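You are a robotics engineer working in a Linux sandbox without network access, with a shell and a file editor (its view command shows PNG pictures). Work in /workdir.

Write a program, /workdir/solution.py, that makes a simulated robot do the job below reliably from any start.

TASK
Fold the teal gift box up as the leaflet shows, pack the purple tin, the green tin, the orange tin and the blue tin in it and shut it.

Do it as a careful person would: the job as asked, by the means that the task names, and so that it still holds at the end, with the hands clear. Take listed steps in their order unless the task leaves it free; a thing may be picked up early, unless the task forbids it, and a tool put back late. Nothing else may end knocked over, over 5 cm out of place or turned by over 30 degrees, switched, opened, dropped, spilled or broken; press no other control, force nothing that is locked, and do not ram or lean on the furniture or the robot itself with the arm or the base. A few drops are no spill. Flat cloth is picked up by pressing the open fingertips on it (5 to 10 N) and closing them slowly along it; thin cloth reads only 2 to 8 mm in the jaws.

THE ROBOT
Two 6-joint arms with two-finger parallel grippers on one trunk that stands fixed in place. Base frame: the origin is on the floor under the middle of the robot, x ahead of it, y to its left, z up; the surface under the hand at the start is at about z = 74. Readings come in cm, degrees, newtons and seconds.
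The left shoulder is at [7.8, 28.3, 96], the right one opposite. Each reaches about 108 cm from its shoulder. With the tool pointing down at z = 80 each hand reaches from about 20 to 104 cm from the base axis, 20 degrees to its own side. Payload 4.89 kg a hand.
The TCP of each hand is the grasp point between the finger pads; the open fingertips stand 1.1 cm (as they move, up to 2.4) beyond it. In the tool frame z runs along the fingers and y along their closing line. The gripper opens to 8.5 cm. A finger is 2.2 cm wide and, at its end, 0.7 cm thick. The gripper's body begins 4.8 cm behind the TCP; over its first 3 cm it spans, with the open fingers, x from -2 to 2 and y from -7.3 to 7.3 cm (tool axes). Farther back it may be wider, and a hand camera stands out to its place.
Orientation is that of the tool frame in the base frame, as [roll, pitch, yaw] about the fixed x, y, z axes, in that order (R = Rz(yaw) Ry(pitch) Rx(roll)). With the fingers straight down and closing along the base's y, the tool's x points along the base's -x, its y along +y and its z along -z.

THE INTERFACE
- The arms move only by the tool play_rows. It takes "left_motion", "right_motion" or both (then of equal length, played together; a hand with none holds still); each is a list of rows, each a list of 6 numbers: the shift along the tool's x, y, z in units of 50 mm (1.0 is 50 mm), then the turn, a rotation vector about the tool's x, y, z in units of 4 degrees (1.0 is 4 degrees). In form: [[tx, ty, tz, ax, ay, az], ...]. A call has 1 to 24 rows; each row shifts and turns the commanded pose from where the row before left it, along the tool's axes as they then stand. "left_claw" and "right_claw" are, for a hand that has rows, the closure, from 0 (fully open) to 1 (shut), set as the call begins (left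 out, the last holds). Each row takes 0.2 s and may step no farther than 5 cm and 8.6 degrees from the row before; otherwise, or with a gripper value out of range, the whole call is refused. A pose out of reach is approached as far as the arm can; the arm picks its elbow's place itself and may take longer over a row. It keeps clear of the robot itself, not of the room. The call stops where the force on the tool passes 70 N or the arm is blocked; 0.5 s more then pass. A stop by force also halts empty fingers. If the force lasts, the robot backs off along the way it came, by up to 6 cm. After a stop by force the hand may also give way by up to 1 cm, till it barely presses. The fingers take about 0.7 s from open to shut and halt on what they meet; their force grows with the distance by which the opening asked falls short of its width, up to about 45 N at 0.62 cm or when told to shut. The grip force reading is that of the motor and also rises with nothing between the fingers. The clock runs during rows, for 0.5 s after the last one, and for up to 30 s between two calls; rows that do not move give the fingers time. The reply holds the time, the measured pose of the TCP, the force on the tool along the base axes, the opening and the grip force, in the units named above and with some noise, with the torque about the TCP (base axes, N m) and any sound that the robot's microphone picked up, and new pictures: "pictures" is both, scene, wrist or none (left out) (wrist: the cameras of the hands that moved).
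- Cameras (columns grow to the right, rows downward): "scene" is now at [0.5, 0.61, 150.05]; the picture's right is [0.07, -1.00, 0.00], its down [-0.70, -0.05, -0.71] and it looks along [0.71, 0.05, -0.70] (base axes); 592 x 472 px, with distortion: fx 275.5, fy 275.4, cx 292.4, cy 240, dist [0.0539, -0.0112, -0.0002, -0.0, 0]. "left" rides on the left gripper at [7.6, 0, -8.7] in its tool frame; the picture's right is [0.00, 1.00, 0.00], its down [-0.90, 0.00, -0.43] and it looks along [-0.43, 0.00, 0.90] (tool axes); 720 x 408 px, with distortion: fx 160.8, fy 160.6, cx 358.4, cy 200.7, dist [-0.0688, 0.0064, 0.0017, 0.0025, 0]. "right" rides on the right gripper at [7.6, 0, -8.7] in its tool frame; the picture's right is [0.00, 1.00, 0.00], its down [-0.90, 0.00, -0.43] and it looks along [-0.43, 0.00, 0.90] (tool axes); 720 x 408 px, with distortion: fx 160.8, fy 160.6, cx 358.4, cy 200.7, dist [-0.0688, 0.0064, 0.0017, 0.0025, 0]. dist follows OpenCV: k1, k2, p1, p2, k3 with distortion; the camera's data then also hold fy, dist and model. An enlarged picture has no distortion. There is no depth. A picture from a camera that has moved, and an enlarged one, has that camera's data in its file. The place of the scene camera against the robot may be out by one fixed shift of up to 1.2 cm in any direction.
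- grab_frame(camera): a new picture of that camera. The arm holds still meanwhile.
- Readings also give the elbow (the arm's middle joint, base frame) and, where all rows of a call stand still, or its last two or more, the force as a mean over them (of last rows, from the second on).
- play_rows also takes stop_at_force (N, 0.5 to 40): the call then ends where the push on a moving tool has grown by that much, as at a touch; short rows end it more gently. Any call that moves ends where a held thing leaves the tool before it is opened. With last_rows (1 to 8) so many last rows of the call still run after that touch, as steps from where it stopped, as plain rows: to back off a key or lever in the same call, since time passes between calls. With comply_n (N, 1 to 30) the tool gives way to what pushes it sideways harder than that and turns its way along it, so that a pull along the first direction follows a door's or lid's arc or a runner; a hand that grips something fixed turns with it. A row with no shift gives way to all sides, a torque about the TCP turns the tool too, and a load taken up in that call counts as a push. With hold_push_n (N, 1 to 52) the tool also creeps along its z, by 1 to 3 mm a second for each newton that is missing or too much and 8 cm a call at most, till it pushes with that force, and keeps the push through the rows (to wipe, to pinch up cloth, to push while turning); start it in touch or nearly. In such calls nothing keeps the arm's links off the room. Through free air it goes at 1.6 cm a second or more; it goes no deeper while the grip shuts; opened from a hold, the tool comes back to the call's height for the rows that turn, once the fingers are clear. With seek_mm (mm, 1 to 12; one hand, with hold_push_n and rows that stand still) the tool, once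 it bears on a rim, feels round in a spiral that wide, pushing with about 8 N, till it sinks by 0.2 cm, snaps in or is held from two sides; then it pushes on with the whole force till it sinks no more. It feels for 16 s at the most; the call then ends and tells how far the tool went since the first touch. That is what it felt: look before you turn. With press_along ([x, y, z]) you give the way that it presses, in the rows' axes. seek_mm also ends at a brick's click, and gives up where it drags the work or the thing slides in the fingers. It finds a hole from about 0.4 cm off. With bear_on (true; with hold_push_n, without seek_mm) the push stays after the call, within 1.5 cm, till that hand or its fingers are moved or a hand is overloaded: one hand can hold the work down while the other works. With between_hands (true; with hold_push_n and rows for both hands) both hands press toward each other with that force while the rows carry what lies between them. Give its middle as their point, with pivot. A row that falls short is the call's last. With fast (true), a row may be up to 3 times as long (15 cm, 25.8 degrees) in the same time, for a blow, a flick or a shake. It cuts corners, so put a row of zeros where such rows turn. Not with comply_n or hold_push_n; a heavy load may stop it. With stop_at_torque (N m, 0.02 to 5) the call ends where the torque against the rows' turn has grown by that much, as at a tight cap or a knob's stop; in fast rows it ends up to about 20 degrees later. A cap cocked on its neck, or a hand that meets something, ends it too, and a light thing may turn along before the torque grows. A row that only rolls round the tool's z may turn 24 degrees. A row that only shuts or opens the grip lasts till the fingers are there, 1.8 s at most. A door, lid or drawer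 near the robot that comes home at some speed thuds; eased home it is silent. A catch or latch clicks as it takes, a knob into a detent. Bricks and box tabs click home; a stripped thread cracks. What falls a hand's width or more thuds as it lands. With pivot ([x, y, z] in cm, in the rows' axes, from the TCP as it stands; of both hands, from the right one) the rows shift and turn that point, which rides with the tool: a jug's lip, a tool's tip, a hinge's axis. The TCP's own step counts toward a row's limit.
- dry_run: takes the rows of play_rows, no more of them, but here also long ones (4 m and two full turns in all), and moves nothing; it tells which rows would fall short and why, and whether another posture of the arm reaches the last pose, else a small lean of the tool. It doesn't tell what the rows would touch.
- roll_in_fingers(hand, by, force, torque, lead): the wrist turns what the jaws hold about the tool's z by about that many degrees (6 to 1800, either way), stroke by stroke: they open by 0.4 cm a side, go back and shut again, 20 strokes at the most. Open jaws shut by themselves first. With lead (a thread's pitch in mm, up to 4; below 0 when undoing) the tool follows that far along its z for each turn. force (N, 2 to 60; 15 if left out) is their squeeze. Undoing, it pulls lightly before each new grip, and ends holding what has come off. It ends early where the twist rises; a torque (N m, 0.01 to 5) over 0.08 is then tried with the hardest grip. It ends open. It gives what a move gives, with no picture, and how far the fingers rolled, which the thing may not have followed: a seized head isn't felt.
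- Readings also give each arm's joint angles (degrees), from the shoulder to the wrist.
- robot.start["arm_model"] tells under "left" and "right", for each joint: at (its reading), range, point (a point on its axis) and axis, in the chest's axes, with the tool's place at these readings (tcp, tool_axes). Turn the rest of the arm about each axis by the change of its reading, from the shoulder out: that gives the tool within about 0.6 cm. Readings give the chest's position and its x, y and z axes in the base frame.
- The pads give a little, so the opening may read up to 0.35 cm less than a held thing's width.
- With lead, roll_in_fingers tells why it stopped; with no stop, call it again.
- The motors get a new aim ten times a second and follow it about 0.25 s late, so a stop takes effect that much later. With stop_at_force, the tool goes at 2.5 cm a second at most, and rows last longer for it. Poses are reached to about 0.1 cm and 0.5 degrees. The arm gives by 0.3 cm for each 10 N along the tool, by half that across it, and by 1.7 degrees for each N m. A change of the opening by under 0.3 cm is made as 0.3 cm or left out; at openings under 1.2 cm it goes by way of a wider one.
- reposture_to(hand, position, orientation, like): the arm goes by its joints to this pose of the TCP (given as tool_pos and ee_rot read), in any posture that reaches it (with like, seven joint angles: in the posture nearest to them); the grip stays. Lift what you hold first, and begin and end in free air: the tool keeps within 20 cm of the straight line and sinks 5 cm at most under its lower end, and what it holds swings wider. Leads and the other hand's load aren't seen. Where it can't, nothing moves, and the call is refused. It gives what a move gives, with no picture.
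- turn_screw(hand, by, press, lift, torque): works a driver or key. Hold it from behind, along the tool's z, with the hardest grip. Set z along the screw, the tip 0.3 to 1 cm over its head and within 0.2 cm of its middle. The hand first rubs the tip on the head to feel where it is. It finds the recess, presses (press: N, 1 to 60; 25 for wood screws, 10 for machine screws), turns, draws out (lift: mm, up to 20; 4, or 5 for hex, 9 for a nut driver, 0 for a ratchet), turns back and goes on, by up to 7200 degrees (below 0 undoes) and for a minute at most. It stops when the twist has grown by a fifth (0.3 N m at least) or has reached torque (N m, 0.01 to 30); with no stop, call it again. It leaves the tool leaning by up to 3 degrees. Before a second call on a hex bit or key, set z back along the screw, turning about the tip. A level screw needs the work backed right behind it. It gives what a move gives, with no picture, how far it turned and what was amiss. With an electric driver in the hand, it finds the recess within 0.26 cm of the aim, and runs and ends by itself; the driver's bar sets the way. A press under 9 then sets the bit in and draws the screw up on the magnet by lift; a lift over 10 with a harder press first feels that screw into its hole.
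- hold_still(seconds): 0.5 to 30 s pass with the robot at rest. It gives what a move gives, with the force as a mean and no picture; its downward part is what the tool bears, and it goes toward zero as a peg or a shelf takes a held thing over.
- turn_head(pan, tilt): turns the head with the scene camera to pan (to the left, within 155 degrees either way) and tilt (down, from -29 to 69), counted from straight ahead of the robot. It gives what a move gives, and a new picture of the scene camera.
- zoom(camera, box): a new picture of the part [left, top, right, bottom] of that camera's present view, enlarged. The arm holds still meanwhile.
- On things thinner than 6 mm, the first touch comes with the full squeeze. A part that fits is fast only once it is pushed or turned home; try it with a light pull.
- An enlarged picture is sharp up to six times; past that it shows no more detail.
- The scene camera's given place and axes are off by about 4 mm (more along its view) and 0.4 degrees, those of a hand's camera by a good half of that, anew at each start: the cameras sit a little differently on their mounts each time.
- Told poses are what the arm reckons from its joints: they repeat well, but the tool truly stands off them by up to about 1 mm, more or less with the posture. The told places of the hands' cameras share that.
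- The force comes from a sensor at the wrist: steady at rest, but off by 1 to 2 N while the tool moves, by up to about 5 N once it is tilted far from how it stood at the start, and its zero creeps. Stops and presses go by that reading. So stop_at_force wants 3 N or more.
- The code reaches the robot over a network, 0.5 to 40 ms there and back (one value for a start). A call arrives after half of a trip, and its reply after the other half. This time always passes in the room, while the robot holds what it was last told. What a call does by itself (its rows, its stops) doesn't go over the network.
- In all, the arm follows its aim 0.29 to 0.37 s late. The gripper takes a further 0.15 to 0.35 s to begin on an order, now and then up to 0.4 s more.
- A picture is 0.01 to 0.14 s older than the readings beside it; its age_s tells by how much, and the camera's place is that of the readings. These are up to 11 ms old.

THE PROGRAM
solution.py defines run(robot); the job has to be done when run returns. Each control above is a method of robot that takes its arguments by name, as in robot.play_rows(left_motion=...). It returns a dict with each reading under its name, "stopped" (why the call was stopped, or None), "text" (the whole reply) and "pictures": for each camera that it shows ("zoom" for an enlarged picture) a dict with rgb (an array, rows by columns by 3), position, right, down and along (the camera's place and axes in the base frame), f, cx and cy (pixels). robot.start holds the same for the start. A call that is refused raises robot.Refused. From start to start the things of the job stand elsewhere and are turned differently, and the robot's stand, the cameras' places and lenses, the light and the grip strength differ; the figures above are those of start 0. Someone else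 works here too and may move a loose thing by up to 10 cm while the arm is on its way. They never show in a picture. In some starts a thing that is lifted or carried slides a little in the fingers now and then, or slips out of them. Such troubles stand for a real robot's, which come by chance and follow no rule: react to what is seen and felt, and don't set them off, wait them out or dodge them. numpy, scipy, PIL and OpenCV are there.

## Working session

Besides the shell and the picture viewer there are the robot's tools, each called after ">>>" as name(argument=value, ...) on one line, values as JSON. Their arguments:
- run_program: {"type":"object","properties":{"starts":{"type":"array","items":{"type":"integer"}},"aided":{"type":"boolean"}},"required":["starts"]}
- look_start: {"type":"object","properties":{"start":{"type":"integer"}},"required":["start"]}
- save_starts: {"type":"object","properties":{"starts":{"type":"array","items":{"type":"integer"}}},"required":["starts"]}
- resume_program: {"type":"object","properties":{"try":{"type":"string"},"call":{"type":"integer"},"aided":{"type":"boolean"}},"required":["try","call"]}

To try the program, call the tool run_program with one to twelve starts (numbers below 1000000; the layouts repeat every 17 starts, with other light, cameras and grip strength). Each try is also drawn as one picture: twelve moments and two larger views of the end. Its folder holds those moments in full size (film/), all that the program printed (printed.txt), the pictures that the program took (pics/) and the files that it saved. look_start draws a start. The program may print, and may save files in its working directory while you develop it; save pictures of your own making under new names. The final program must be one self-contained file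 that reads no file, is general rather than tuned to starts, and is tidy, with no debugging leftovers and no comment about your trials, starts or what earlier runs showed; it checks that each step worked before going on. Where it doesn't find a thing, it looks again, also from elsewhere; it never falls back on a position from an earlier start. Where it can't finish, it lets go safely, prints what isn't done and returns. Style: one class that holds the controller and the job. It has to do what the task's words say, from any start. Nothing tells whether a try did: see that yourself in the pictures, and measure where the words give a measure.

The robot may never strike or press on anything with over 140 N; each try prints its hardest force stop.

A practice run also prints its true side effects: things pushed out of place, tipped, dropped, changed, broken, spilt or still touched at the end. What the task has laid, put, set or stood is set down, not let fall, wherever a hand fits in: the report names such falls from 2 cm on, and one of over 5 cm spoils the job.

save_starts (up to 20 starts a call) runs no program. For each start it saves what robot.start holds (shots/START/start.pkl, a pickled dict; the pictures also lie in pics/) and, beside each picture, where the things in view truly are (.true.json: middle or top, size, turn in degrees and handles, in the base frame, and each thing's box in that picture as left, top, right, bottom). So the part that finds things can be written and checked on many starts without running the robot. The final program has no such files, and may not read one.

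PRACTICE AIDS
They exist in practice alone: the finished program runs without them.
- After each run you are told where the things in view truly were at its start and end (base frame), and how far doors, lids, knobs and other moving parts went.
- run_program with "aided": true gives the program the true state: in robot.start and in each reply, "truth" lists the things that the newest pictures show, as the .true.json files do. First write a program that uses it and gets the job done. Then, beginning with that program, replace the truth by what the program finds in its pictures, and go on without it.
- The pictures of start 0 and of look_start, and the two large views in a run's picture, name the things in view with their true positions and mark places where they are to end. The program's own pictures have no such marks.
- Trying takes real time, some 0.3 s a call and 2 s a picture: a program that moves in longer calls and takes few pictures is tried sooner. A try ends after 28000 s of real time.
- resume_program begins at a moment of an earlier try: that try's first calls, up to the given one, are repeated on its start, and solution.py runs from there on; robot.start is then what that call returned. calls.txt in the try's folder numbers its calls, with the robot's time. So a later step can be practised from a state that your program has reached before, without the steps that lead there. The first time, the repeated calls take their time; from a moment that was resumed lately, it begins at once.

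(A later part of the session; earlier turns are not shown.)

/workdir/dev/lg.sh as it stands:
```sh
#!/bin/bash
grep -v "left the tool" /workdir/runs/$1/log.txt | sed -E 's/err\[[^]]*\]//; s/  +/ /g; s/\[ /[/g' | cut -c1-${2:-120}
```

>>> run_program(starts=[16,14,6,11,4,0], aided=true)

```text
start 16: the program ran to its end; ended at 785 s after 372 calls; force stops 0; side effects: none; picture: runs/066_start16/film.png
truly, at the start (base frame, cm): teal gift box middle [72.5, 7.2, 74.1], turned 86.0 degrees; purple tin middle [65.1, -11.7, 75.1], turned 47.0 degrees; teal gift box inside top [72.4, 7.2, 74.3], turned 86.0 degrees; green tin middle [89.9, 27.4, 75.1], turned 61.0 degrees; orange tin middle [57.3, -17.6, 75.1], turned 119.0 degrees; blue tin middle [104.9, 23.8, 75.1], turned 132.0 degrees; teal gift box right back ear middle [62.6, 18.3, 74.1], turned to 0.0 degrees (shut 90.0, open 0.0); teal gift box right lid wing middle [51.9, 18.2, 74.1], turned to 0.0 degrees (shut 90.0, open 0.0); teal gift box left side middle [71.7, -3.1, 74.1], turned to 0.0 degrees (shut 90.0, open 0.0); teal gift box right side middle [73.3, 17.5, 74.1], turned to 0.0 degrees (shut 90.0, open 0.0); teal gift box left back ear middle [61.0, -2.2, 74.1], turned to 0.0 degrees (shut 90.0, open 0.0); teal gift box left front ear middle [82.7, -3.9, 74.1], turned to -0.0 degrees (shut 90.0, open 0.0); teal gift box back wall middle [61.7, 8.0, 74.1], turned to -0.0 degrees (shut 90.0, open 0.0); teal gift box lid middle [51.5, 8.9, 74.1], turned to -0.0 degrees (shut 90.0, open 0.0); teal gift box left lid wing middle [50.5, -0.5, 74.1], turned to 0.0 degrees (shut 90.0, open 0.0); teal gift box right front ear middle [84.3, 16.6, 74.1], turned to -0.0 degrees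 (shut 90.0, open 0.0)
truly, at the end (base frame, cm): teal gift box middle [65.7, 7.0, 74.1], turned 135.0 degrees; green tin middle [69.9, 7.1, 75.4], turned 71.0 degrees; blue tin middle [65.6, 11.4, 75.4], turned 50.0 degrees
truly, parts that move: teal gift box right back ear turns from 90 (shut) to 0 (open) degrees: 0 at the start, -21.8 to 147.7 on the way, 89.4 at the end; teal gift box right lid wing turns from 90 (shut) to 0 (open) degrees: 0 at the start, 0 to 169.7 on the way, 100.4 at the end; teal gift box left side turns from 90 (shut) to 0 (open) degrees: 0 at the start, 0 to 143.2 on the way, 89.1 at the end; teal gift box right side turns from 90 (shut) to 0 (open) degrees: 0 at the start, 0 to 143.8 on the way, 89.6 at the end; teal gift box left back ear turns from 90 (shut) to 0 (open) degrees: 0 at the start, -20.2 to 149.7 on the way, 86.7 at the end; teal gift box left front ear turns from 90 (shut) to 0 (open) degrees: -0 at the start, -20.3 to 158.7 on the way, 89.5 at the end; teal gift box back wall turns from 90 (shut) to 0 (open) degrees: -0 at the start, -0.3 to 87.3 on the way, 87.3 at the end; teal gift box lid turns from 90 (shut) to 0 (open) degrees: -0 at the start, -0.7 to 95.1 on the way, 95.1 at the end
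The box is folded, packed and shut.
nS90 fS89 nFe90 fFe90 FW89 WT91 IW90 nBe89 fBe87 nW100 fW101 fl83 BW87 lid95

start 14: the program ran to its end; ended at 633 s after 282 calls; force stops 0; side effects: none; picture: runs/066_start14/film.png
truly, at the start (base frame, cm): teal gift box middle [75.7, 4.3, 74.1], turned 177.0 degrees; purple tin middle [92.6, -24.8, 75.1], turned -34.0 degrees; teal gift box inside top [75.7, 4.1, 74.3], turned 177.0 degrees; green tin middle [82.5, 43.5, 75.1], turned -1.0 degrees; orange tin middle [67.3, -34.9, 75.1], turned 80.0 degrees; blue tin middle [69.4, 31.8, 75.1], turned -151.0 degrees; teal gift box right lid wing middle [65.4, -16.6, 74.1], turned to 0.0 degrees (shut 90.0, open 0.0); teal gift box right back ear middle [64.9, -6.0, 74.1], turned to 0.0 degrees (shut 90.0, open 0.0); teal gift box lid middle [74.7, -16.8, 74.1], turned to 0.0 degrees (shut 90.0, open 0.0); teal gift box back wall middle [75.2, -6.5, 74.1], turned to -0.0 degrees (shut 90.0, open 0.0); teal gift box lid flap middle [74.3, -26.6, 74.1], turned to 0.0 degrees (shut 90.0, open 0.0); teal gift box right side middle [65.4, 4.8, 74.1], turned to 0.0 degrees (shut 90.0, open 0.0); teal gift box right front ear middle [66.0, 15.8, 74.1], turned to -0.0 degrees (shut 90.0, open 0.0); teal gift box left lid wing middle [84.1, -17.5, 74.1], turned to 0.0 degrees (shut 90.0, open 0.0); teal gift box left back ear middle [85.5, -6.9, 74.1], turned to 0.0 degrees (shut 90.0, open 0.0); teal gift box inner wall middle [76.5, 20.1, 74.1], turned to 0.0 degrees (shut 90.0, open 0.0)
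truly, at the end (base frame, cm): teal gift box middle [71.0, 7.2, 74.1], turned -180.0 degrees; purple tin middle [74.2, 3.8, 75.4], turned -90.0 degrees; teal gift box inside top [71.0, 7.0, 74.3], turned -180.0 degrees; green tin middle [74.2, 10.3, 75.4], turned 43.0 degrees; orange tin middle [67.7, 3.9, 75.4], turned 120.0 degrees; blue tin middle [67.8, 10.1, 75.4], turned 173.0 degrees
truly, parts that move: teal gift box right lid wing turns from 90 (shut) to 0 (open) degrees: 0 at the start, 0 to 170 on the way, 100.5 at the end; teal gift box right back ear turns from 90 (shut) to 0 (open) degrees: 0 at the start, -13.5 to 151.6 on the way, 89.4 at the end; teal gift box lid turns from 90 (shut) to 0 (open) degrees: 0 at the start, -0.6 to 95 on the way, 95 at the end; teal gift box back wall turns from 90 (shut) to 0 (open) degrees: -0 at the start, -0.3 to 87.3 on the way, 87.3 at the end; teal gift box lid flap turns from 90 (shut) to 0 (open) degrees: 0 at the start, 0 to 95.8 on the way, 84.4 at the end; teal gift box right side turns from 90 (shut) to 0 (open) degrees: 0 at the start, 0 to 140.8 on the way, 89.6 at the end; teal gift box right front ear turns from 90 (shut) to 0 (open) degrees: -0 at the start, -13.6 to 161.1 on the way, 89.5 at the end; teal gift box left lid wing turns from 90 (shut) to 0 (open) degrees: 0 at the start, 0 to 169.8 on the way, 100.8 at the end
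The box is folded, packed and shut.
nS90 fS89 nFe90 fFe90 FW89 WT90 IW90 nBe89 fBe86 nW100 fW101 fl84 BW87 lid95

start 6: the program ran to its end; ended at 667 s after 309 calls; force stops 0; side effects: none; picture: runs/066_start6/film.png
truly, at the start (base frame, cm): teal gift box middle [75.9, -8.5, 74.1], turned -12.0 degrees; purple tin middle [87.0, -31.4, 75.1], turned 160.0 degrees; teal gift box inside top [75.9, -8.3, 74.3], turned -12.0 degrees; green tin middle [78.2, 30.9, 75.1], turned -116.0 degrees; orange tin middle [81.7, -48.0, 75.1], turned 165.0 degrees; blue tin middle [89.3, 31.8, 75.1], turned -173.0 degrees; teal gift box left front ear middle [63.5, -17.1, 74.1], turned to -0.0 degrees (shut 90.0, open 0.0); teal gift box inner wall middle [72.5, -23.9, 74.1], turned to 0.0 degrees (shut 90.0, open 0.0); teal gift box wall top middle [73.1, -21.5, 74.1], turned to 0.0 degrees (shut 90.0, open 0.0); teal gift box front wall middle [73.6, -19.1, 74.1], turned to -0.0 degrees (shut 90.0, open 0.0); teal gift box left side middle [65.8, -6.3, 74.1], turned to 0.0 degrees (shut 90.0, open 0.0); teal gift box right front ear middle [83.6, -21.5, 74.1], turned to -0.0 degrees (shut 90.0, open 0.0); teal gift box left lid wing middle [71.2, 14.4, 74.1], turned to 0.0 degrees (shut 90.0, open 0.0); teal gift box right side middle [86.0, -10.7, 74.1], turned to 0.0 degrees (shut 90.0, open 0.0); teal gift box left back ear middle [68.1, 4.2, 74.1], turned to 0.0 degrees (shut 90.0, open 0.0); teal gift box back wall middle [78.2, 2.1, 74.1], turned to -0.0 degrees (shut 90.0, open 0.0)
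truly, at the end (base frame, cm): teal gift box middle [76.3, -6.9, 74.1], turned 1.0 degrees; blue tin middle [73.2, -3.9, 75.4], turned 149.0 degrees
truly, parts that move: teal gift box left front ear turns from 90 (shut) to 0 (open) degrees: -0 at the start, -13.5 to 161.6 on the way, 89.5 at the end; teal gift box inner wall turns from 90 (shut) to 0 (open) degrees: 0 at the start, 0 to 108.7 on the way, 90.1 at the end; teal gift box wall top turns from 90 (shut) to 0 (open) degrees: 0 at the start, 0 to 94 on the way, 88.9 at the end; teal gift box front wall turns from 90 (shut) to 0 (open) degrees: -0 at the start, -0.2 to 92.6 on the way, 89.3 at the end; teal gift box left side turns from 90 (shut) to 0 (open) degrees: 0 at the start, 0 to 140.8 on the way, 89.6 at the end; teal gift box right front ear turns from 90 (shut) to 0 (open) degrees: -0 at the start, -17.7 to 158.6 on the way, 89.5 at the end; teal gift box left lid wing turns from 90 (shut) to 0 (open) degrees: 0 at the start, 0 to 169.9 on the way, 100.6 at the end; teal gift box right side turns from 90 (shut) to 0 (open) degrees: 0 at the start, 0 to 142.3 on the way, 89.1 at the end
The box is folded, packed and shut.
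nS90 fS89 nFe90 fFe90 FW89 WT89 IW90 nBe89 fBe88 nW101 fW101 fl84 BW87 lid95

start 11: the program ran to its end; ended at 679 s after 319 calls; force stops 0; side effects: none; picture: runs/066_start11/film.png
truly, at the start (base frame, cm): teal gift box middle [78.5, -9.0, 74.1], turned 14.0 degrees; purple tin middle [81.8, -32.9, 75.1], turned 172.0 degrees; teal gift box inside top [78.4, -8.8, 74.3], turned 14.0 degrees; green tin middle [71.9, 29.7, 75.1], turned 26.0 degrees; orange tin middle [73.7, -35.7, 75.1], turned 120.0 degrees; blue tin middle [88.8, 32.5, 75.1], turned 161.0 degrees; teal gift box left front ear middle [71.2, -22.2, 74.1], turned to -0.0 degrees (shut 90.0, open 0.0); teal gift box lid flap middle [70.7, 21.0, 74.1], turned to 0.0 degrees (shut 90.0, open 0.0); teal gift box lid middle [73.2, 11.5, 74.1], turned to 0.0 degrees (shut 90.0, open 0.0); teal gift box inner wall middle [82.4, -24.3, 74.1], turned to 0.0 degrees (shut 90.0, open 0.0); teal gift box left side middle [68.5, -11.6, 74.1], turned to 0.0 degrees (shut 90.0, open 0.0); teal gift box wall top middle [81.8, -21.9, 74.1], turned to 0.0 degrees (shut 90.0, open 0.0); teal gift box left lid wing middle [64.1, 9.4, 74.1], turned to 0.0 degrees (shut 90.0, open 0.0); teal gift box front wall middle [81.2, -19.5, 74.1], turned to -0.0 degrees (shut 90.0, open 0.0); teal gift box right lid wing middle [82.2, 14.1, 74.1], turned to 0.0 degrees (shut 90.0, open 0.0); teal gift box back wall middle [75.8, 1.5, 74.1], turned to -0.0 degrees (shut 90.0, open 0.0)
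truly, at the end (base frame, cm): teal gift box middle [76.3, -7.1, 74.1], turned 2.0 degrees; blue tin middle [73.0, -3.9, 75.4], turned 125.0 degrees
truly, parts that move: teal gift box left front ear turns from 90 (shut) to 0 (open) degrees: -0 at the start, -16.9 to 160.7 on the way, 89.5 at the end; teal gift box lid flap turns from 90 (shut) to 0 (open) degrees: 0 at the start, 0 to 96.3 on the way, 84.5 at the end; teal gift box lid turns from 90 (shut) to 0 (open) degrees: 0 at the start, -0.7 to 95 on the way, 95 at the end; teal gift box inner wall turns from 90 (shut) to 0 (open) degrees: 0 at the start, 0 to 103.6 on the way, 89.4 at the end; teal gift box left side turns from 90 (shut) to 0 (open) degrees: 0 at the start, 0 to 142 on the way, 89.6 at the end; teal gift box wall top turns from 90 (shut) to 0 (open) degrees: 0 at the start, 0 to 94.5 on the way, 89.7 at the end; teal gift box left lid wing turns from 90 (shut) to 0 (open) degrees: 0 at the start, 0 to 170.7 on the way, 101 at the end; teal gift box front wall turns from 90 (shut) to 0 (open) degrees: -0 at the start, -0.2 to 93 on the way, 89.3 at the end
The box is folded, packed and shut.
nS90 fS89 nFe90 fFe90 FW89 WT90 IW89 nBe89 fBe85 nW101 fW102 fl84 BW87 lid95

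start 4: the program ran to its end; ended at 1555 s after 1090 calls; force stops 0; side effects: none; picture: runs/066_start4/film.png
truly, at the start (base frame, cm): teal gift box middle [77.3, -8.7, 74.1], turned -1.0 degrees; purple tin middle [77.5, -34.3, 75.1], turned -49.0 degrees; teal gift box inside top [77.3, -8.5, 74.3], turned -1.0 degrees; green tin middle [66.2, 30.1, 75.1], turned 141.0 degrees; orange tin middle [91.8, -32.4, 75.1], turned -51.0 degrees; blue tin middle [75.7, 42.9, 75.1], turned -109.0 degrees; teal gift box lid flap middle [78.0, 22.3, 74.1], turned to 0.0 degrees (shut 90.0, open 0.0); teal gift box left lid wing middle [68.4, 12.9, 74.1], turned to 0.0 degrees (shut 90.0, open 0.0); teal gift box left front ear middle [66.8, -19.5, 74.1], turned to -0.0 degrees (shut 90.0, open 0.0); teal gift box lid middle [77.8, 12.4, 74.1], turned to 0.0 degrees (shut 90.0, open 0.0); teal gift box inner wall middle [77.0, -24.5, 74.1], turned to 0.0 degrees (shut 90.0, open 0.0); teal gift box wall top middle [77.0, -22.0, 74.1], turned to 0.0 degrees (shut 90.0, open 0.0); teal gift box front wall middle [77.1, -19.5, 74.1], turned to -0.0 degrees (shut 90.0, open 0.0); teal gift box right lid wing middle [87.1, 12.5, 74.1], turned to 0.0 degrees (shut 90.0, open 0.0); teal gift box left side middle [67.0, -8.5, 74.1], turned to 0.0 degrees (shut 90.0, open 0.0); teal gift box left back ear middle [67.2, 2.3, 74.1], turned to 0.0 degrees (shut 90.0, open 0.0)
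truly, at the end (base frame, cm): teal gift box middle [71.4, -7.0, 74.1], turned -1.0 degrees; purple tin middle [74.4, -10.0, 75.4], turned -102.0 degrees; teal gift box inside top [71.4, -6.8, 74.3], turned -1.0 degrees; green tin middle [74.5, -3.7, 75.4], turned -164.0 degrees; orange tin middle [77.8, -26.8, 76.3], turned -161.0 degrees; blue tin middle [75.7, 42.9, 75.1], turned -109.0 degrees
truly, parts that move: teal gift box lid flap turns from 90 (shut) to 0 (open) degrees: 0 at the start, 0 to 96.2 on the way, 48.7 at the end; teal gift box left lid wing turns from 90 (shut) to 0 (open) degrees: 0 at the start, 0 to 168.4 on the way, 99.2 at the end; teal gift box left front ear turns from 90 (shut) to 0 (open) degrees: -0 at the start, -20.5 to 160.2 on the way, 89.5 at the end; teal gift box lid turns from 90 (shut) to 0 (open) degrees: 0 at the start, -0.6 to 4.9 on the way, -0.2 at the end; teal gift box inner wall turns from 90 (shut) to 0 (open) degrees: 0 at the start, 0 to 109.5 on the way, 90 at the end; teal gift box wall top turns from 90 (shut) to 0 (open) degrees: 0 at the start, 0 to 93.1 on the way, 89 at the end; teal gift box front wall turns from 90 (shut) to 0 (open) degrees: -0 at the start, -0.2 to 92.9 on the way, 89.3 at the end; teal gift box right lid wing turns from 90 (shut) to 0 (open) degrees: 0 at the start, 0 to 169.9 on the way, 101.2 at the end
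pack_tins: the tins can't all be packed
pack_tins: the tins can't all be packed
pack_tins: the tins can't all be packed
pack_tins: the tins can't all be packed
Not done: packing the tins, shutting the lid.
nS89 fS89 nFe90 fFe90 FW89 WT89 IW90 nBe86 fBe84 nW99 fW101 fl49 BW34

start 0: the program ran to its end; ended at 703 s after 335 calls; force stops 0; side effects: none; picture: runs/066_start0/film.png
truly, at the start (base frame, cm): teal gift box middle [76.9, 8.8, 74.1], turned 9.0 degrees; purple tin middle [80.6, -19.3, 75.1], turned -122.0 degrees; teal gift box inside top [76.9, 9.0, 74.3], turned 9.0 degrees; green tin middle [62.9, 47.6, 75.1], turned 110.0 degrees; orange tin middle [84.1, -33.5, 75.1], turned 47.0 degrees; blue tin middle [95.4, 26.5, 75.1], turned 107.0 degrees; teal gift box left lid wing middle [64.2, 28.5, 74.1], turned to 0.0 degrees (shut 90.0, open 0.0); teal gift box lid flap middle [71.9, 39.4, 74.1], turned to 0.0 degrees (shut 90.0, open 0.0); teal gift box lid middle [73.5, 29.7, 74.1], turned to 0.0 degrees (shut 90.0, open 0.0); teal gift box left front ear middle [68.5, -3.7, 74.1], turned to -0.0 degrees (shut 90.0, open 0.0); teal gift box left back ear middle [65.0, 17.8, 74.1], turned to 0.0 degrees (shut 90.0, open 0.0); teal gift box right lid wing middle [82.7, 31.5, 74.1], turned to 0.0 degrees (shut 90.0, open 0.0); teal gift box back wall middle [75.1, 19.5, 74.1], turned to -0.0 degrees (shut 90.0, open 0.0); teal gift box left side middle [66.7, 7.2, 74.1], turned to 0.0 degrees (shut 90.0, open 0.0); teal gift box inner wall middle [79.4, -6.7, 74.1], turned to 0.0 degrees (shut 90.0, open 0.0); teal gift box wall top middle [79.0, -4.3, 74.1], turned to 0.0 degrees (shut 90.0, open 0.0)
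truly, at the end (base frame, cm): teal gift box middle [71.7, -7.5, 74.1], turned 1.0 degrees; teal gift box inside top [71.7, -7.3, 74.3], turned 1.0 degrees; blue tin middle [68.4, -4.3, 75.4], turned 74.0 degrees
truly, parts that move: teal gift box left lid wing turns from 90 (shut) to 0 (open) degrees: 0 at the start, 0 to 169.6 on the way, 100 at the end; teal gift box lid flap turns from 90 (shut) to 0 (open) degrees: 0 at the start, 0 to 100.2 on the way, 84.5 at the end; teal gift box lid turns from 90 (shut) to 0 (open) degrees: 0 at the start, -0.7 to 95 on the way, 95 at the end; teal gift box left front ear turns from 90 (shut) to 0 (open) degrees: -0 at the start, -13.4 to 162.5 on the way, 89.5 at the end; teal gift box left back ear turns from 90 (shut) to 0 (open) degrees: 0 at the start, -13.4 to 150.2 on the way, 89.4 at the end; teal gift box right lid wing turns from 90 (shut) to 0 (open) degrees: 0 at the start, 0 to 170.7 on the way, 101.3 at the end; teal gift box back wall turns from 90 (shut) to 0 (open) degrees: -0 at the start, -0.2 to 87.3 on the way, 87.3 at the end; teal gift box left side turns from 90 (shut) to 0 (open) degrees: 0 at the start, 0 to 140.8 on the way, 89.6 at the end
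fold_back_wall: the holding hand bears on nothing
fold_back_wall: the holding hand bears on nothing
The box is folded, packed and shut.
nS90 fS89 nFe90 fFe90 FW89 WT90 IW89 nBe89 fBe84 nW100 fW101 fl84 BW87 lid95
```

```bash
cd /workdir/dev; ./lg.sh 066_start4 150 | sed -n '/fold_back_wall/,$p' | head -30; cat ../runs/066_start4/printed.txt | head; ls ../runs/066_start4 | grep -v state
```

```text
[219 486s] << fold_back_wall True
[222 492s] look [71.34 -7.01 89.15] s0.89 BW34/-0
[230 502s] pick purple [77.66 -34.59] ('right', 15) 4.51
[237 518s] look [71.33 -7.02 89.18] s0.89 
[245 527s] pick green [65.95 34.97] ('left', 15) 4.55
[253 547s] look [71.34 -7.01 89.19] s0.88 
[261 557s] pick orange [91.64 -32.59] ('right', 15) 4.55
[264 564s] look [71.34 -7.01 89.16] s0.89 
[265 564s] tin orange [81.89 -28.27] true [81.9, -28.3, 75.1]
[272 575s] pick orange [81.74 -28.49] ('right', 15) 4.51
[275 581s] look [71.33 -7.01 89.18] s0.89 
[279 581s] tin orange [81.24 -23.64] true [78.1, -23.0, 76.3]
[290 599s] pick orange [79.24 -22.74] None None
[291 599s] look [71.34 -7.01 89.19] s0.89 
[295 599s] tin orange [81.14 -24.92] true [78.1, -23.9, 76.3]
[306 617s] pick orange [80.19 -24.32] None None
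[307 617s] look [71.34 -7.01 89.18] s0.89 
[311 617s] tin orange [81.09 -26.19] true [78.1, -25.1, 76.3]
[322 634s] pick orange [80.32 -25.17] None None
[323 634s] look [71.34 -7.01 89.18] s0.89 
[327 634s] tin orange [80.97 -26.94] true [78.0, -25.8, 76.3]
[335 650s] pick orange [80.47 -25.69] None None
[336 650s] look [71.33 -7.01 89.17] s0.88 
[340 650s] tin orange [80.92 -27.32] true [78.0, -26.2, 76.3]
[348 666s] pick orange [80.39 -26.07] None None
[349 666s] look [71.34 -7.01 89.18] s0.89 
[353 666s] tin orange [80.97 -27.42] true [77.9, -26.4, 76.3]
[361 682s] pick orange [80.32 -26.29] None None
[362 682s] look [71.34 -7.02 89.18] s0.88 
[366 682s] tin orange [80.81 -27.55] true [77.9, -26.5, 76.3]
pack_tins: the tins can't all be packed
pack_tins: the tins can't all be packed
pack_tins: the tins can't all be packed
pack_tins: the tins can't all be packed
Not done: packing the tins, shutting the lid.
nS89 fS89 nFe90 fFe90 FW89 WT89 IW90 nBe86 fBe84 nW99 fW101 fl49 BW34
calls.txt
film
film.png
log.txt
looks.pkl
pics
printed.txt
solution.py
```

```bash
cd /workdir/dev; for s in 16 14 6 11 4 0; do echo "== $s"; grep -E "crack|TROUBLE|STOP|slide|tin |<<" ../runs/066_start$s/log.txt | grep -v "left the tool" | sed -E 's/ +/ /g; s/\[ /[/g' | cut -c1-130 | head -32; done
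```

```text
== 16
[17 36s] << survey True
[19 36s] tin purple [65.15 -11.59] true [65.1, -11.7, 75.1]
[20 36s] tin green [89.84 27.49] true [89.9, 27.4, 75.1]
[22 36s] tin orange [57.43 -17.44] true [57.3, -17.6, 75.1]
[23 36s] tin blue [104.74 24.02] true [104.9, 23.8, 75.1]
[54 87s] slide [-8.10 -0.32 49.64]
[66 107s] slide [-5.91 -0.02 32.97]
[77 126s] slide [-3.76 0.38 16.92]
[88 146s] slide [-1.33 0.50 1.98]
[109 192s] crack felt -0.14 F [11.75 -2.09 4.01]
[126 234s] crack felt -0.25 F [-13.02 -2.39 4.28]
[155 307s] crack felt -0.21 F [-1.06 -8.72 5.14]
[183 369s] << fold_tray True
[202 422s] << fold_back_ears True
[215 451s] crack felt -0.19 F [14.17 1.00 6.54]
[229 488s] crack felt -0.26 F [-13.13 1.65 3.52]
[242 522s] crack felt -0.05 F [0.75 16.97 8.92]
[249 537s] << crease_lid True
[266 574s] << fold_back_wall True
[326 685s] tin blue [105.79 18.74] true [105.9, 18.7, 75.1]
[355 738s] << pack_tins True
[372 785s] << shut_lid True
== 14
[17 37s] << survey True
[19 37s] tin purple [92.61 -24.56] true [92.6, -24.8, 75.1]
[20 37s] tin green [82.48 43.44] true [82.5, 43.5, 75.1]
[22 37s] tin orange [67.43 -34.81] true [67.3, -34.9, 75.1]
[23 37s] tin blue [69.41 31.86] true [69.4, 31.8, 75.1]
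[23 37s] slide [-5.31 2.62 2.59]
[44 84s] crack felt -0.12 F [11.63 -1.89 4.27]
[60 124s] crack felt -0.22 F [-13.38 -1.24 3.75]
[88 196s] crack felt -0.22 F [0.75 -10.62 6.42]
[118 261s] << fold_tray True
[137 315s] << fold_back_ears True
[150 344s] crack felt -0.19 F [10.92 -0.83 4.15]
[163 380s] crack felt -0.13 F [-15.33 1.52 3.39]
[176 414s] crack felt 0.05 F [-2.95 12.84 7.78]
[183 430s] << crease_lid True
[200 469s] << fold_back_wall True
[266 588s] << pack_tins True
[282 633s] << shut_lid True
== 6
[17 36s] << survey True
[19 36s] tin purple [87.22 -31.49] true [87.0, -31.4, 75.1]
[20 36s] tin green [78.15 30.66] true [78.2, 30.9, 75.1]
[22 36s] tin orange [81.67 -47.99] true [81.7, -48.0, 75.1]
[23 36s] tin blue [89.30 31.58] true [89.3, 31.8, 75.1]
[41 62s] slide [-0.66 1.54 12.39]
[62 110s] crack felt -0.13 F [11.81 -1.84 4.84]
[77 148s] crack felt -0.21 F [-12.48 -0.25 3.97]
[105 219s] crack felt -0.20 F [-1.18 -10.20 5.80]
[135 285s] << fold_tray True
[154 337s] << fold_back_ears True
[167 366s] crack felt -0.11 F [12.89 1.54 5.53]
[181 404s] crack felt -0.34 F [-15.45 2.48 4.38]
[194 437s] crack felt 0.11 F [-0.41 14.13 8.05]
[201 452s] << crease_lid True
[218 488s] << fold_back_wall True
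[232 510s] tin purple [82.04 -32.27] true [82.0, -32.2, 75.1]
[293 623s] << pack_tins True
[309 667s] << shut_lid True
== 11
[17 36s] << survey True
[19 36s] tin purple [82.00 -32.79] true [81.8, -32.9, 75.1]
[20 36s] tin green [71.90 29.61] true [71.9, 29.7, 75.1]
[22 36s] tin orange [73.75 -35.59] true [73.7, -35.7, 75.1]
[23 36s] tin blue [88.95 32.41] true [88.8, 32.5, 75.1]
[41 61s] slide [-3.31 1.93 -14.55]
[52 78s] slide [-1.14 0.25 0.00]
[73 122s] crack felt -0.14 F [11.75 0.03 4.15]
[92 165s] crack FAIL F [0.20 -0.50 -0.40]
[99 183s] crack felt -0.12 F [-14.28 -0.61 4.49]
[126 252s] crack felt -0.12 F [-0.75 -10.58 4.62]
[154 315s] << fold_tray True
[173 367s] << fold_back_ears True
[187 397s] crack felt -0.16 F [13.12 1.54 6.15]
[201 435s] crack felt -0.27 F [-15.59 2.70 4.22]
[214 468s] crack felt -0.02 F [-1.04 13.49 7.54]
[221 483s] << crease_lid True
[238 519s] << fold_back_wall True
[303 635s] << pack_tins True
[319 679s] << shut_lid True
== 4
[17 36s] << survey True
[19 36s] tin purple [77.76 -34.24] true [77.5, -34.3, 75.1]
[20 36s] tin green [66.19 30.03] true [66.2, 30.1, 75.1]
[22 36s] tin orange [91.79 -32.27] true [91.8, -32.4, 75.1]
[23 36s] tin blue [75.77 42.80] true [75.7, 42.9, 75.1]
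[41 60s] slide [-6.86 1.62 0.00]
[62 106s] crack felt -0.11 F [11.64 -0.03 3.79]
[78 146s] crack felt -0.15 F [-12.11 -0.83 2.44]
[107 218s] crack felt -0.19 F [0.34 -9.26 5.26]
[135 280s] << fold_tray True
[154 332s] << fold_back_ears True
[167 361s] crack felt -0.06 F [12.78 0.23 5.54]
[182 400s] crack felt -0.43 F [-14.48 2.88 3.36]
[195 434s] crack felt -0.06 F [-2.76 13.16 7.88]
[202 448s] << crease_lid True
[219 486s] << fold_back_wall True
[265 564s] tin orange [81.89 -28.27] true [81.9, -28.3, 75.1]
[279 581s] tin orange [81.24 -23.64] true [78.1, -23.0, 76.3]
[295 599s] tin orange [81.14 -24.92] true [78.1, -23.9, 76.3]
[311 617s] tin orange [81.09 -26.19] true [78.1, -25.1, 76.3]
[327 634s] tin orange [80.97 -26.94] true [78.0, -25.8, 76.3]
[340 650s] tin orange [80.92 -27.32] true [78.0, -26.2, 76.3]
[353 666s] tin orange [80.97 -27.42] true [77.9, -26.4, 76.3]
[366 682s] tin orange [80.81 -27.55] true [77.9, -26.5, 76.3]
[379 697s] tin orange [80.81 -27.69] true [77.8, -26.6, 76.3]
[392 713s] tin orange [80.86 -27.62] true [77.8, -26.6, 76.3]
[405 729s] tin orange [80.84 -27.75] true [77.8, -26.6, 76.3]
[421 746s] tin orange [80.69 -27.95] true [77.8, -26.8, 76.3]
[434 762s] tin orange [80.69 -27.94] true [77.8, -26.8, 76.3]
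[445 779s] TROUBLE ['pack_tins:1256'] RuntimeError("the tins can't all be packed")
[454 783s] tin orange [80.69 -27.94] true [77.8, -26.8, 76.3]
[467 799s] tin orange [80.69 -27.94] true [77.8, -26.8, 76.3]
== 0
[17 36s] << survey True
[19 36s] tin purple [80.58 -18.97] true [80.6, -19.3, 75.1]
[20 36s] tin green [63.08 47.70] true [62.9, 47.6, 75.1]
[22 36s] tin orange [83.93 -33.22] true [84.1, -33.5, 75.1]
[25 36s] tin blue [95.47 26.55] true [95.4, 26.5, 75.1]
[43 61s] slide [-6.29 -16.02 -8.77]
[54 79s] slide [-3.54 -8.58 -4.55]
[65 96s] slide [-0.70 -1.27 0.00]
[86 140s] crack felt -0.10 F [11.48 -0.59 3.66]
[101 178s] crack felt -0.22 F [-12.16 -0.12 3.20]
[128 245s] crack felt 0.05 F [-1.13 -10.64 6.13]
[154 305s] << fold_tray True
[173 356s] << fold_back_ears True
[184 382s] crack felt -0.13 F [12.62 -0.15 5.10]
[199 420s] crack felt -0.45 F [-15.08 1.91 4.71]
[212 453s] crack felt -0.13 F [-0.49 14.15 7.57]
[219 467s] << crease_lid True
[225 478s] TROUBLE ['fold_back_wall:1212', 'hold_down:600'] RuntimeError('the holding hand bears on nothing')
[234 499s] TROUBLE ['fold_back_wall:1212', 'hold_down:600'] RuntimeError('the holding hand bears on nothing')
[254 543s] << fold_back_wall True
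[319 659s] << pack_tins True
[335 703s] << shut_lid True
```

```bash
cd /workdir/runs/066_start4; sed -n '258,276p' calls.txt | cut -c1-260; ls pics | wc -l; ls pics | sed -n '95,135p' | tr '\n' ' '
```

```text
258 552.2 s play_rows
259 554.1 s play_rows
260 556.4 s play_rows
261 557.2 s play_rows
262 559.7 s play_rows
263 564.2 s play_rows
264 564.2 s zoom
265 564.4 s zoom
266 568.7 s play_rows
267 568.7 s grab_frame
268 568.7 s zoom
269 569.6 s play_rows
270 571.5 s play_rows
271 573.7 s play_rows
272 574.6 s play_rows
273 576.6 s play_rows
274 581.1 s play_rows
275 581.1 s zoom
276 581.2 s zoom
994
1031_zoom.json 1031_zoom.png 1032_zoom.json 1032_zoom.png 1033_zoom.json 1033_zoom.png 1035_right.json 1035_right.png 1036_zoom.json 1036_zoom.png 1043_zoom.json 1043_zoom.png 1044_zoom.json 1044_zoom.png 1045_zoom.json 1045_zoom.png 1046_zoom.json 1046_zoom.png 1047_zoom.json 1047_zoom.png 1049_right.json 1049_right.png 1050_zoom.json 1050_zoom.png 1056_zoom.json 1056_zoom.png 1057_zoom.json 1057_zoom.png 1058_zoom.json 1058_zoom.png 1059_zoom.json 1059_zoom.png 1060_zoom.json 1060_zoom.png 1062_right.json 1062_right.png 1063_zoom.json 1063_zoom.png 1069_zoom.json 1069_zoom.png 1070_zoom.json 
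```

View /workdir/runs/066_start4/film.png

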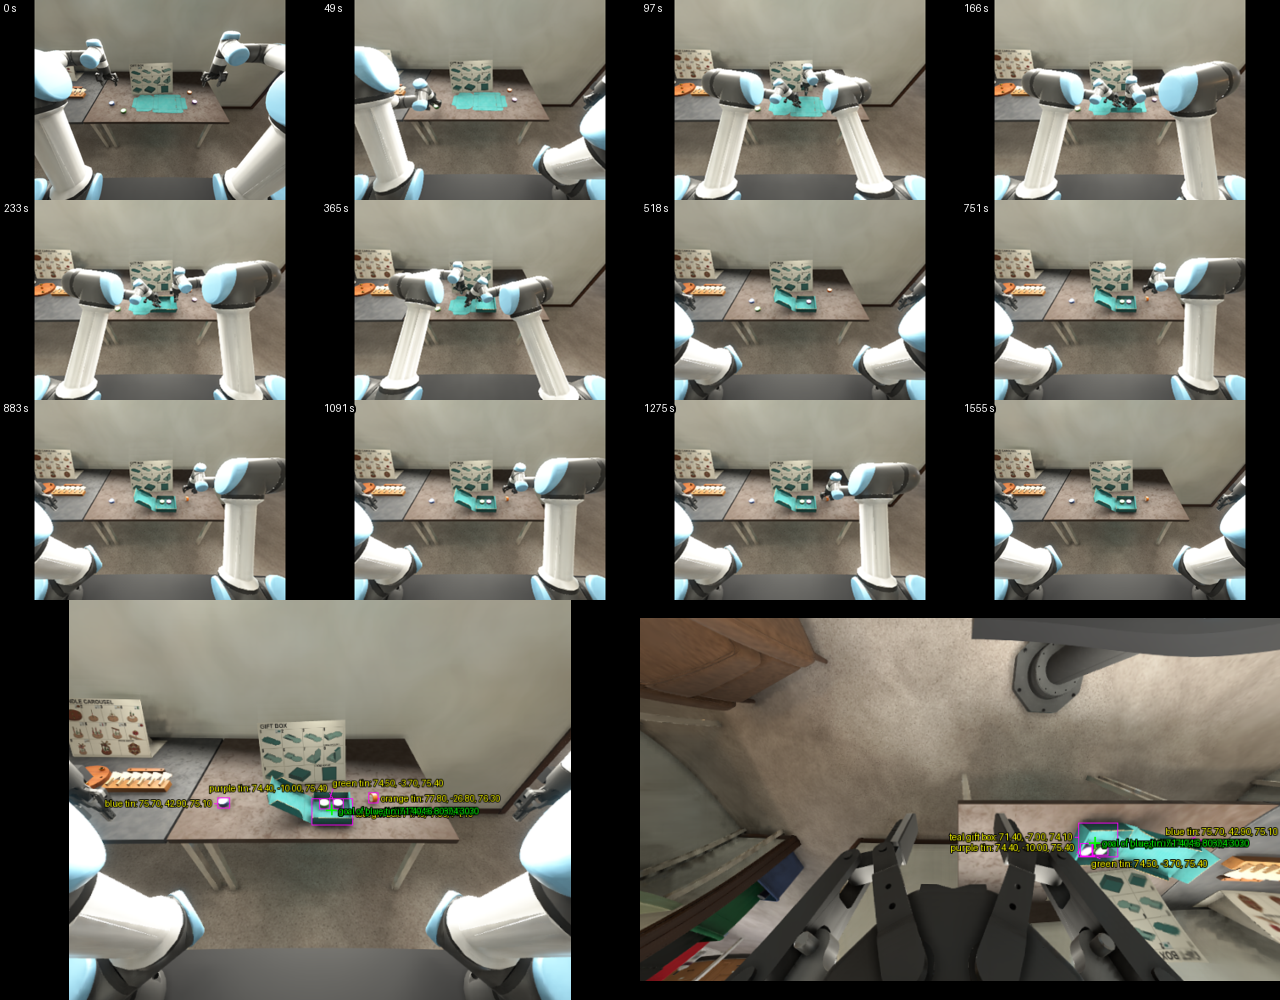

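```bash
cd /workdir/dev; ./lg.sh 066_start0 150 | sed -n '/<< crease_lid/,/<< fold_back_wall/p'; grep -n "left the tool" ../runs/066_start*/log.txt | cut -d: -f1 | uniq -c; ./lg.sh 066_start6 150 | sed -n '/<< fold_back_wall/,/<< pack/p'; ./lg.sh 066_start16 150 | sed -n '/<< fold_back_wall/,/<< pack/p';  ./lg.sh 066_start11 150 | grep -B8 FAIL
```

```text
[219 467s] << crease_lid True
[225 478s] TROUBLE ['fold_back_wall:1212', 'hold_down:600'] RuntimeError('the holding hand bears on nothing')
[230 487s] look [71.48 -6.97 90.35] s0.91 BW0/-0
[234 499s] TROUBLE ['fold_back_wall:1212', 'hold_down:600'] RuntimeError('the holding hand bears on nothing')
[239 506s] look [71.49 -6.97 90.33] s0.91 BW0/-0
[244 519s] look [71.51 -6.95 90.37] s0.91 
[254 543s] look [71.59 -7.48 90.51] s0.90 BW33/-0
[254 543s] << fold_back_wall True
      2 ../runs/066_start0/log.txt
      4 ../runs/066_start11/log.txt
      6 ../runs/066_start14/log.txt
      4 ../runs/066_start16/log.txt
      6 ../runs/066_start4/log.txt
      5 ../runs/066_start6/log.txt
[218 488s] << fold_back_wall True
[221 494s] look [76.22 -7.10 90.47] s0.91 BW33/-0
[230 510s] pick purple [87.02 -31.39] None None
[231 510s] look [76.22 -7.10 90.48] s0.91 
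[232 510s] tin purple [82.04 -32.27] true [82.0, -32.2, 75.1]
[239 520s] pick purple [82.04 -32.19] ('right', 15) 4.55
[246 536s] look [76.22 -7.10 90.46] s0.91 
[254 547s] pick green [77.15 34.78] ('left', 15) 4.55
[262 566s] look [76.21 -7.11 90.47] s0.91 
[270 577s] pick orange [81.62 -47.94] ('right', 15) 4.55
[277 593s] look [76.22 -7.10 90.46] s0.91 
[285 604s] pick blue [88.98 31.63] ('left', 15) 4.55
[293 623s] look [76.22 -7.11 90.45] s0.91 
[293 623s] << pack_tins True
[266 574s] << fold_back_wall True
[270 584s] look [65.74 7.11 225.59] s0.89 BW34/-0
[278 594s] pick purple [47.83 -29.34] ('right', 15) 4.55
[286 615s] look [65.75 7.11 225.59] s0.89 
[294 626s] pick green [90.07 27.37] ('left', 15) 4.6
[301 642s] look [65.73 7.11 225.58] s0.89 
[309 652s] pick orange [38.89 -26.70] ('right', 15) 4.55
[317 671s] look [65.75 7.12 225.58] s0.89 
[324 685s] pick blue [104.67 23.84] None None
[325 685s] look [65.73 7.10 225.56] s0.89 
[326 685s] tin blue [105.79 18.74] true [105.9, 18.7, 75.1]
[333 696s] pick blue [105.94 18.69] ('left', 35) 4.6
[340 711s] look [65.73 7.11 225.55] s0.89 
[348 722s] pick blue [89.77 18.32] ('left', 15) 4.6
[355 738s] look [65.73 7.11 225.55] s0.89 
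[355 738s] << pack_tins True
[84 148s] look [75.23 -7.02 90.39] s0.80 fS87/86 fFe0/-9 fBe0/-9
[85 152s] r tip [-13.78 -0.47 0.74] F [0.46 -0.41 -0.68] w0.00 fS86 fFe-9 fBe-9
[86 154s] r tip [-13.85 -0.45 -0.01] F [-0.80 1.51 5.70] w0.00 
[87 157s] r tip [-12.99 -0.52 0.00] F [-8.61 -1.09 7.96] w0.00 
[88 159s] r tip [-12.84 -0.53 -0.02] F [-16.35 -1.88 7.51] w0.00 
[89 161s] r tip [-12.75 -0.54 0.01] F [-16.46 -1.64 5.45] w0.00 
[90 162s] r tip [-12.68 -0.54 0.00] F [-17.94 -1.78 7.77] w0.00 
[91 164s] r tip [-11.00 -0.49 2.67] F [-0.14 -0.50 -0.88] w0.00 
[92 165s] crack FAIL F [0.20 -0.50 -0.40]
```

```bash
cd /workdir/runs/066_start4; ls pics | grep png | sort -n | awk -F_ '$1>=260 && $1<=310' | tr '\n' ' '; cat ../../dev/m.py
```

```text
261_zoom.png 262_zoom.png 264_right.png 265_zoom.png 276_zoom.png 277_zoom.png 280_left.png 281_zoom.png 294_zoom.png 295_zoom.png 297_right.png 298_zoom.png 305_zoom.png 306_zoom.png 308_right.png 309_zoom.png #!/usr/bin/env python3
"""montage: m.py out cols scale files..."""
import sys
from PIL import Image, ImageDraw
out,cols,sc=sys.argv[1],int(sys.argv[2]),float(sys.argv[3]); fs=sys.argv[4:]
ims=[Image.open(f).convert('RGB') for f in fs]
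ims=[i.resize((int(i.width*sc),int(i.height*sc)),Image.LANCZOS) for i in ims]
w=max(i.width for i in ims);h=max(i.height for i in ims)
W=Image.new('RGB',(w*cols,h*((len(ims)+cols-1)//cols)))
for k,(i,f) in enumerate(zip(ims,fs)):
    W.paste(i,((k%cols)*w,(k//cols)*h)); ImageDraw.Draw(W).text(((k%cols)*w+3,(k//cols)*h+3),f.split('/')[-1],fill=(255,255,0))
W.save(out)
```

```bash
cd /workdir/runs/066_start4; ls pics | grep png | sort -n | awk -F_ '$1>=310 && $1<=345' | tr '\n' ' '; cd pics; python3 ../../../dev/m.py /workdir/pics/a.png 3 0.6 309_zoom.png 316_zoom.png 317_zoom.png 318_zoom.png 319_zoom.png 320_zoom.png 322_right.png 323_zoom.png 326_zoom.png
```

```text
317_zoom.png 318_zoom.png 319_zoom.png 320_zoom.png 321_zoom.png 323_right.png 324_zoom.png 326_right.png 327_zoom.png 333_zoom.png 334_zoom.png 335_zoom.png 336_zoom.png 337_zoom.png 339_right.png 340_zoom.png 342_right.png 343_zoom.png Traceback (most recent call last):
  File "/workdir/runs/066_start4/pics/../../../dev/m.py", line 6, in <module>
    ims=[Image.open(f).convert('RGB') for f in fs]
         ~~~~~~~~~~^^^
    fp = builtins.open(filename, "rb")
FileNotFoundError: [Errno 2] No such file or directory: '316_zoom.png'
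```

```bash
cd /workdir/runs/066_start4/pics; python3 ../../../dev/m.py /workdir/pics/a.png 3 0.6 309_zoom.png 317_zoom.png 319_zoom.png 321_zoom.png 323_right.png 324_zoom.png 326_right.png 327_zoom.png 340_zoom.png
```

```text
(no output)
```

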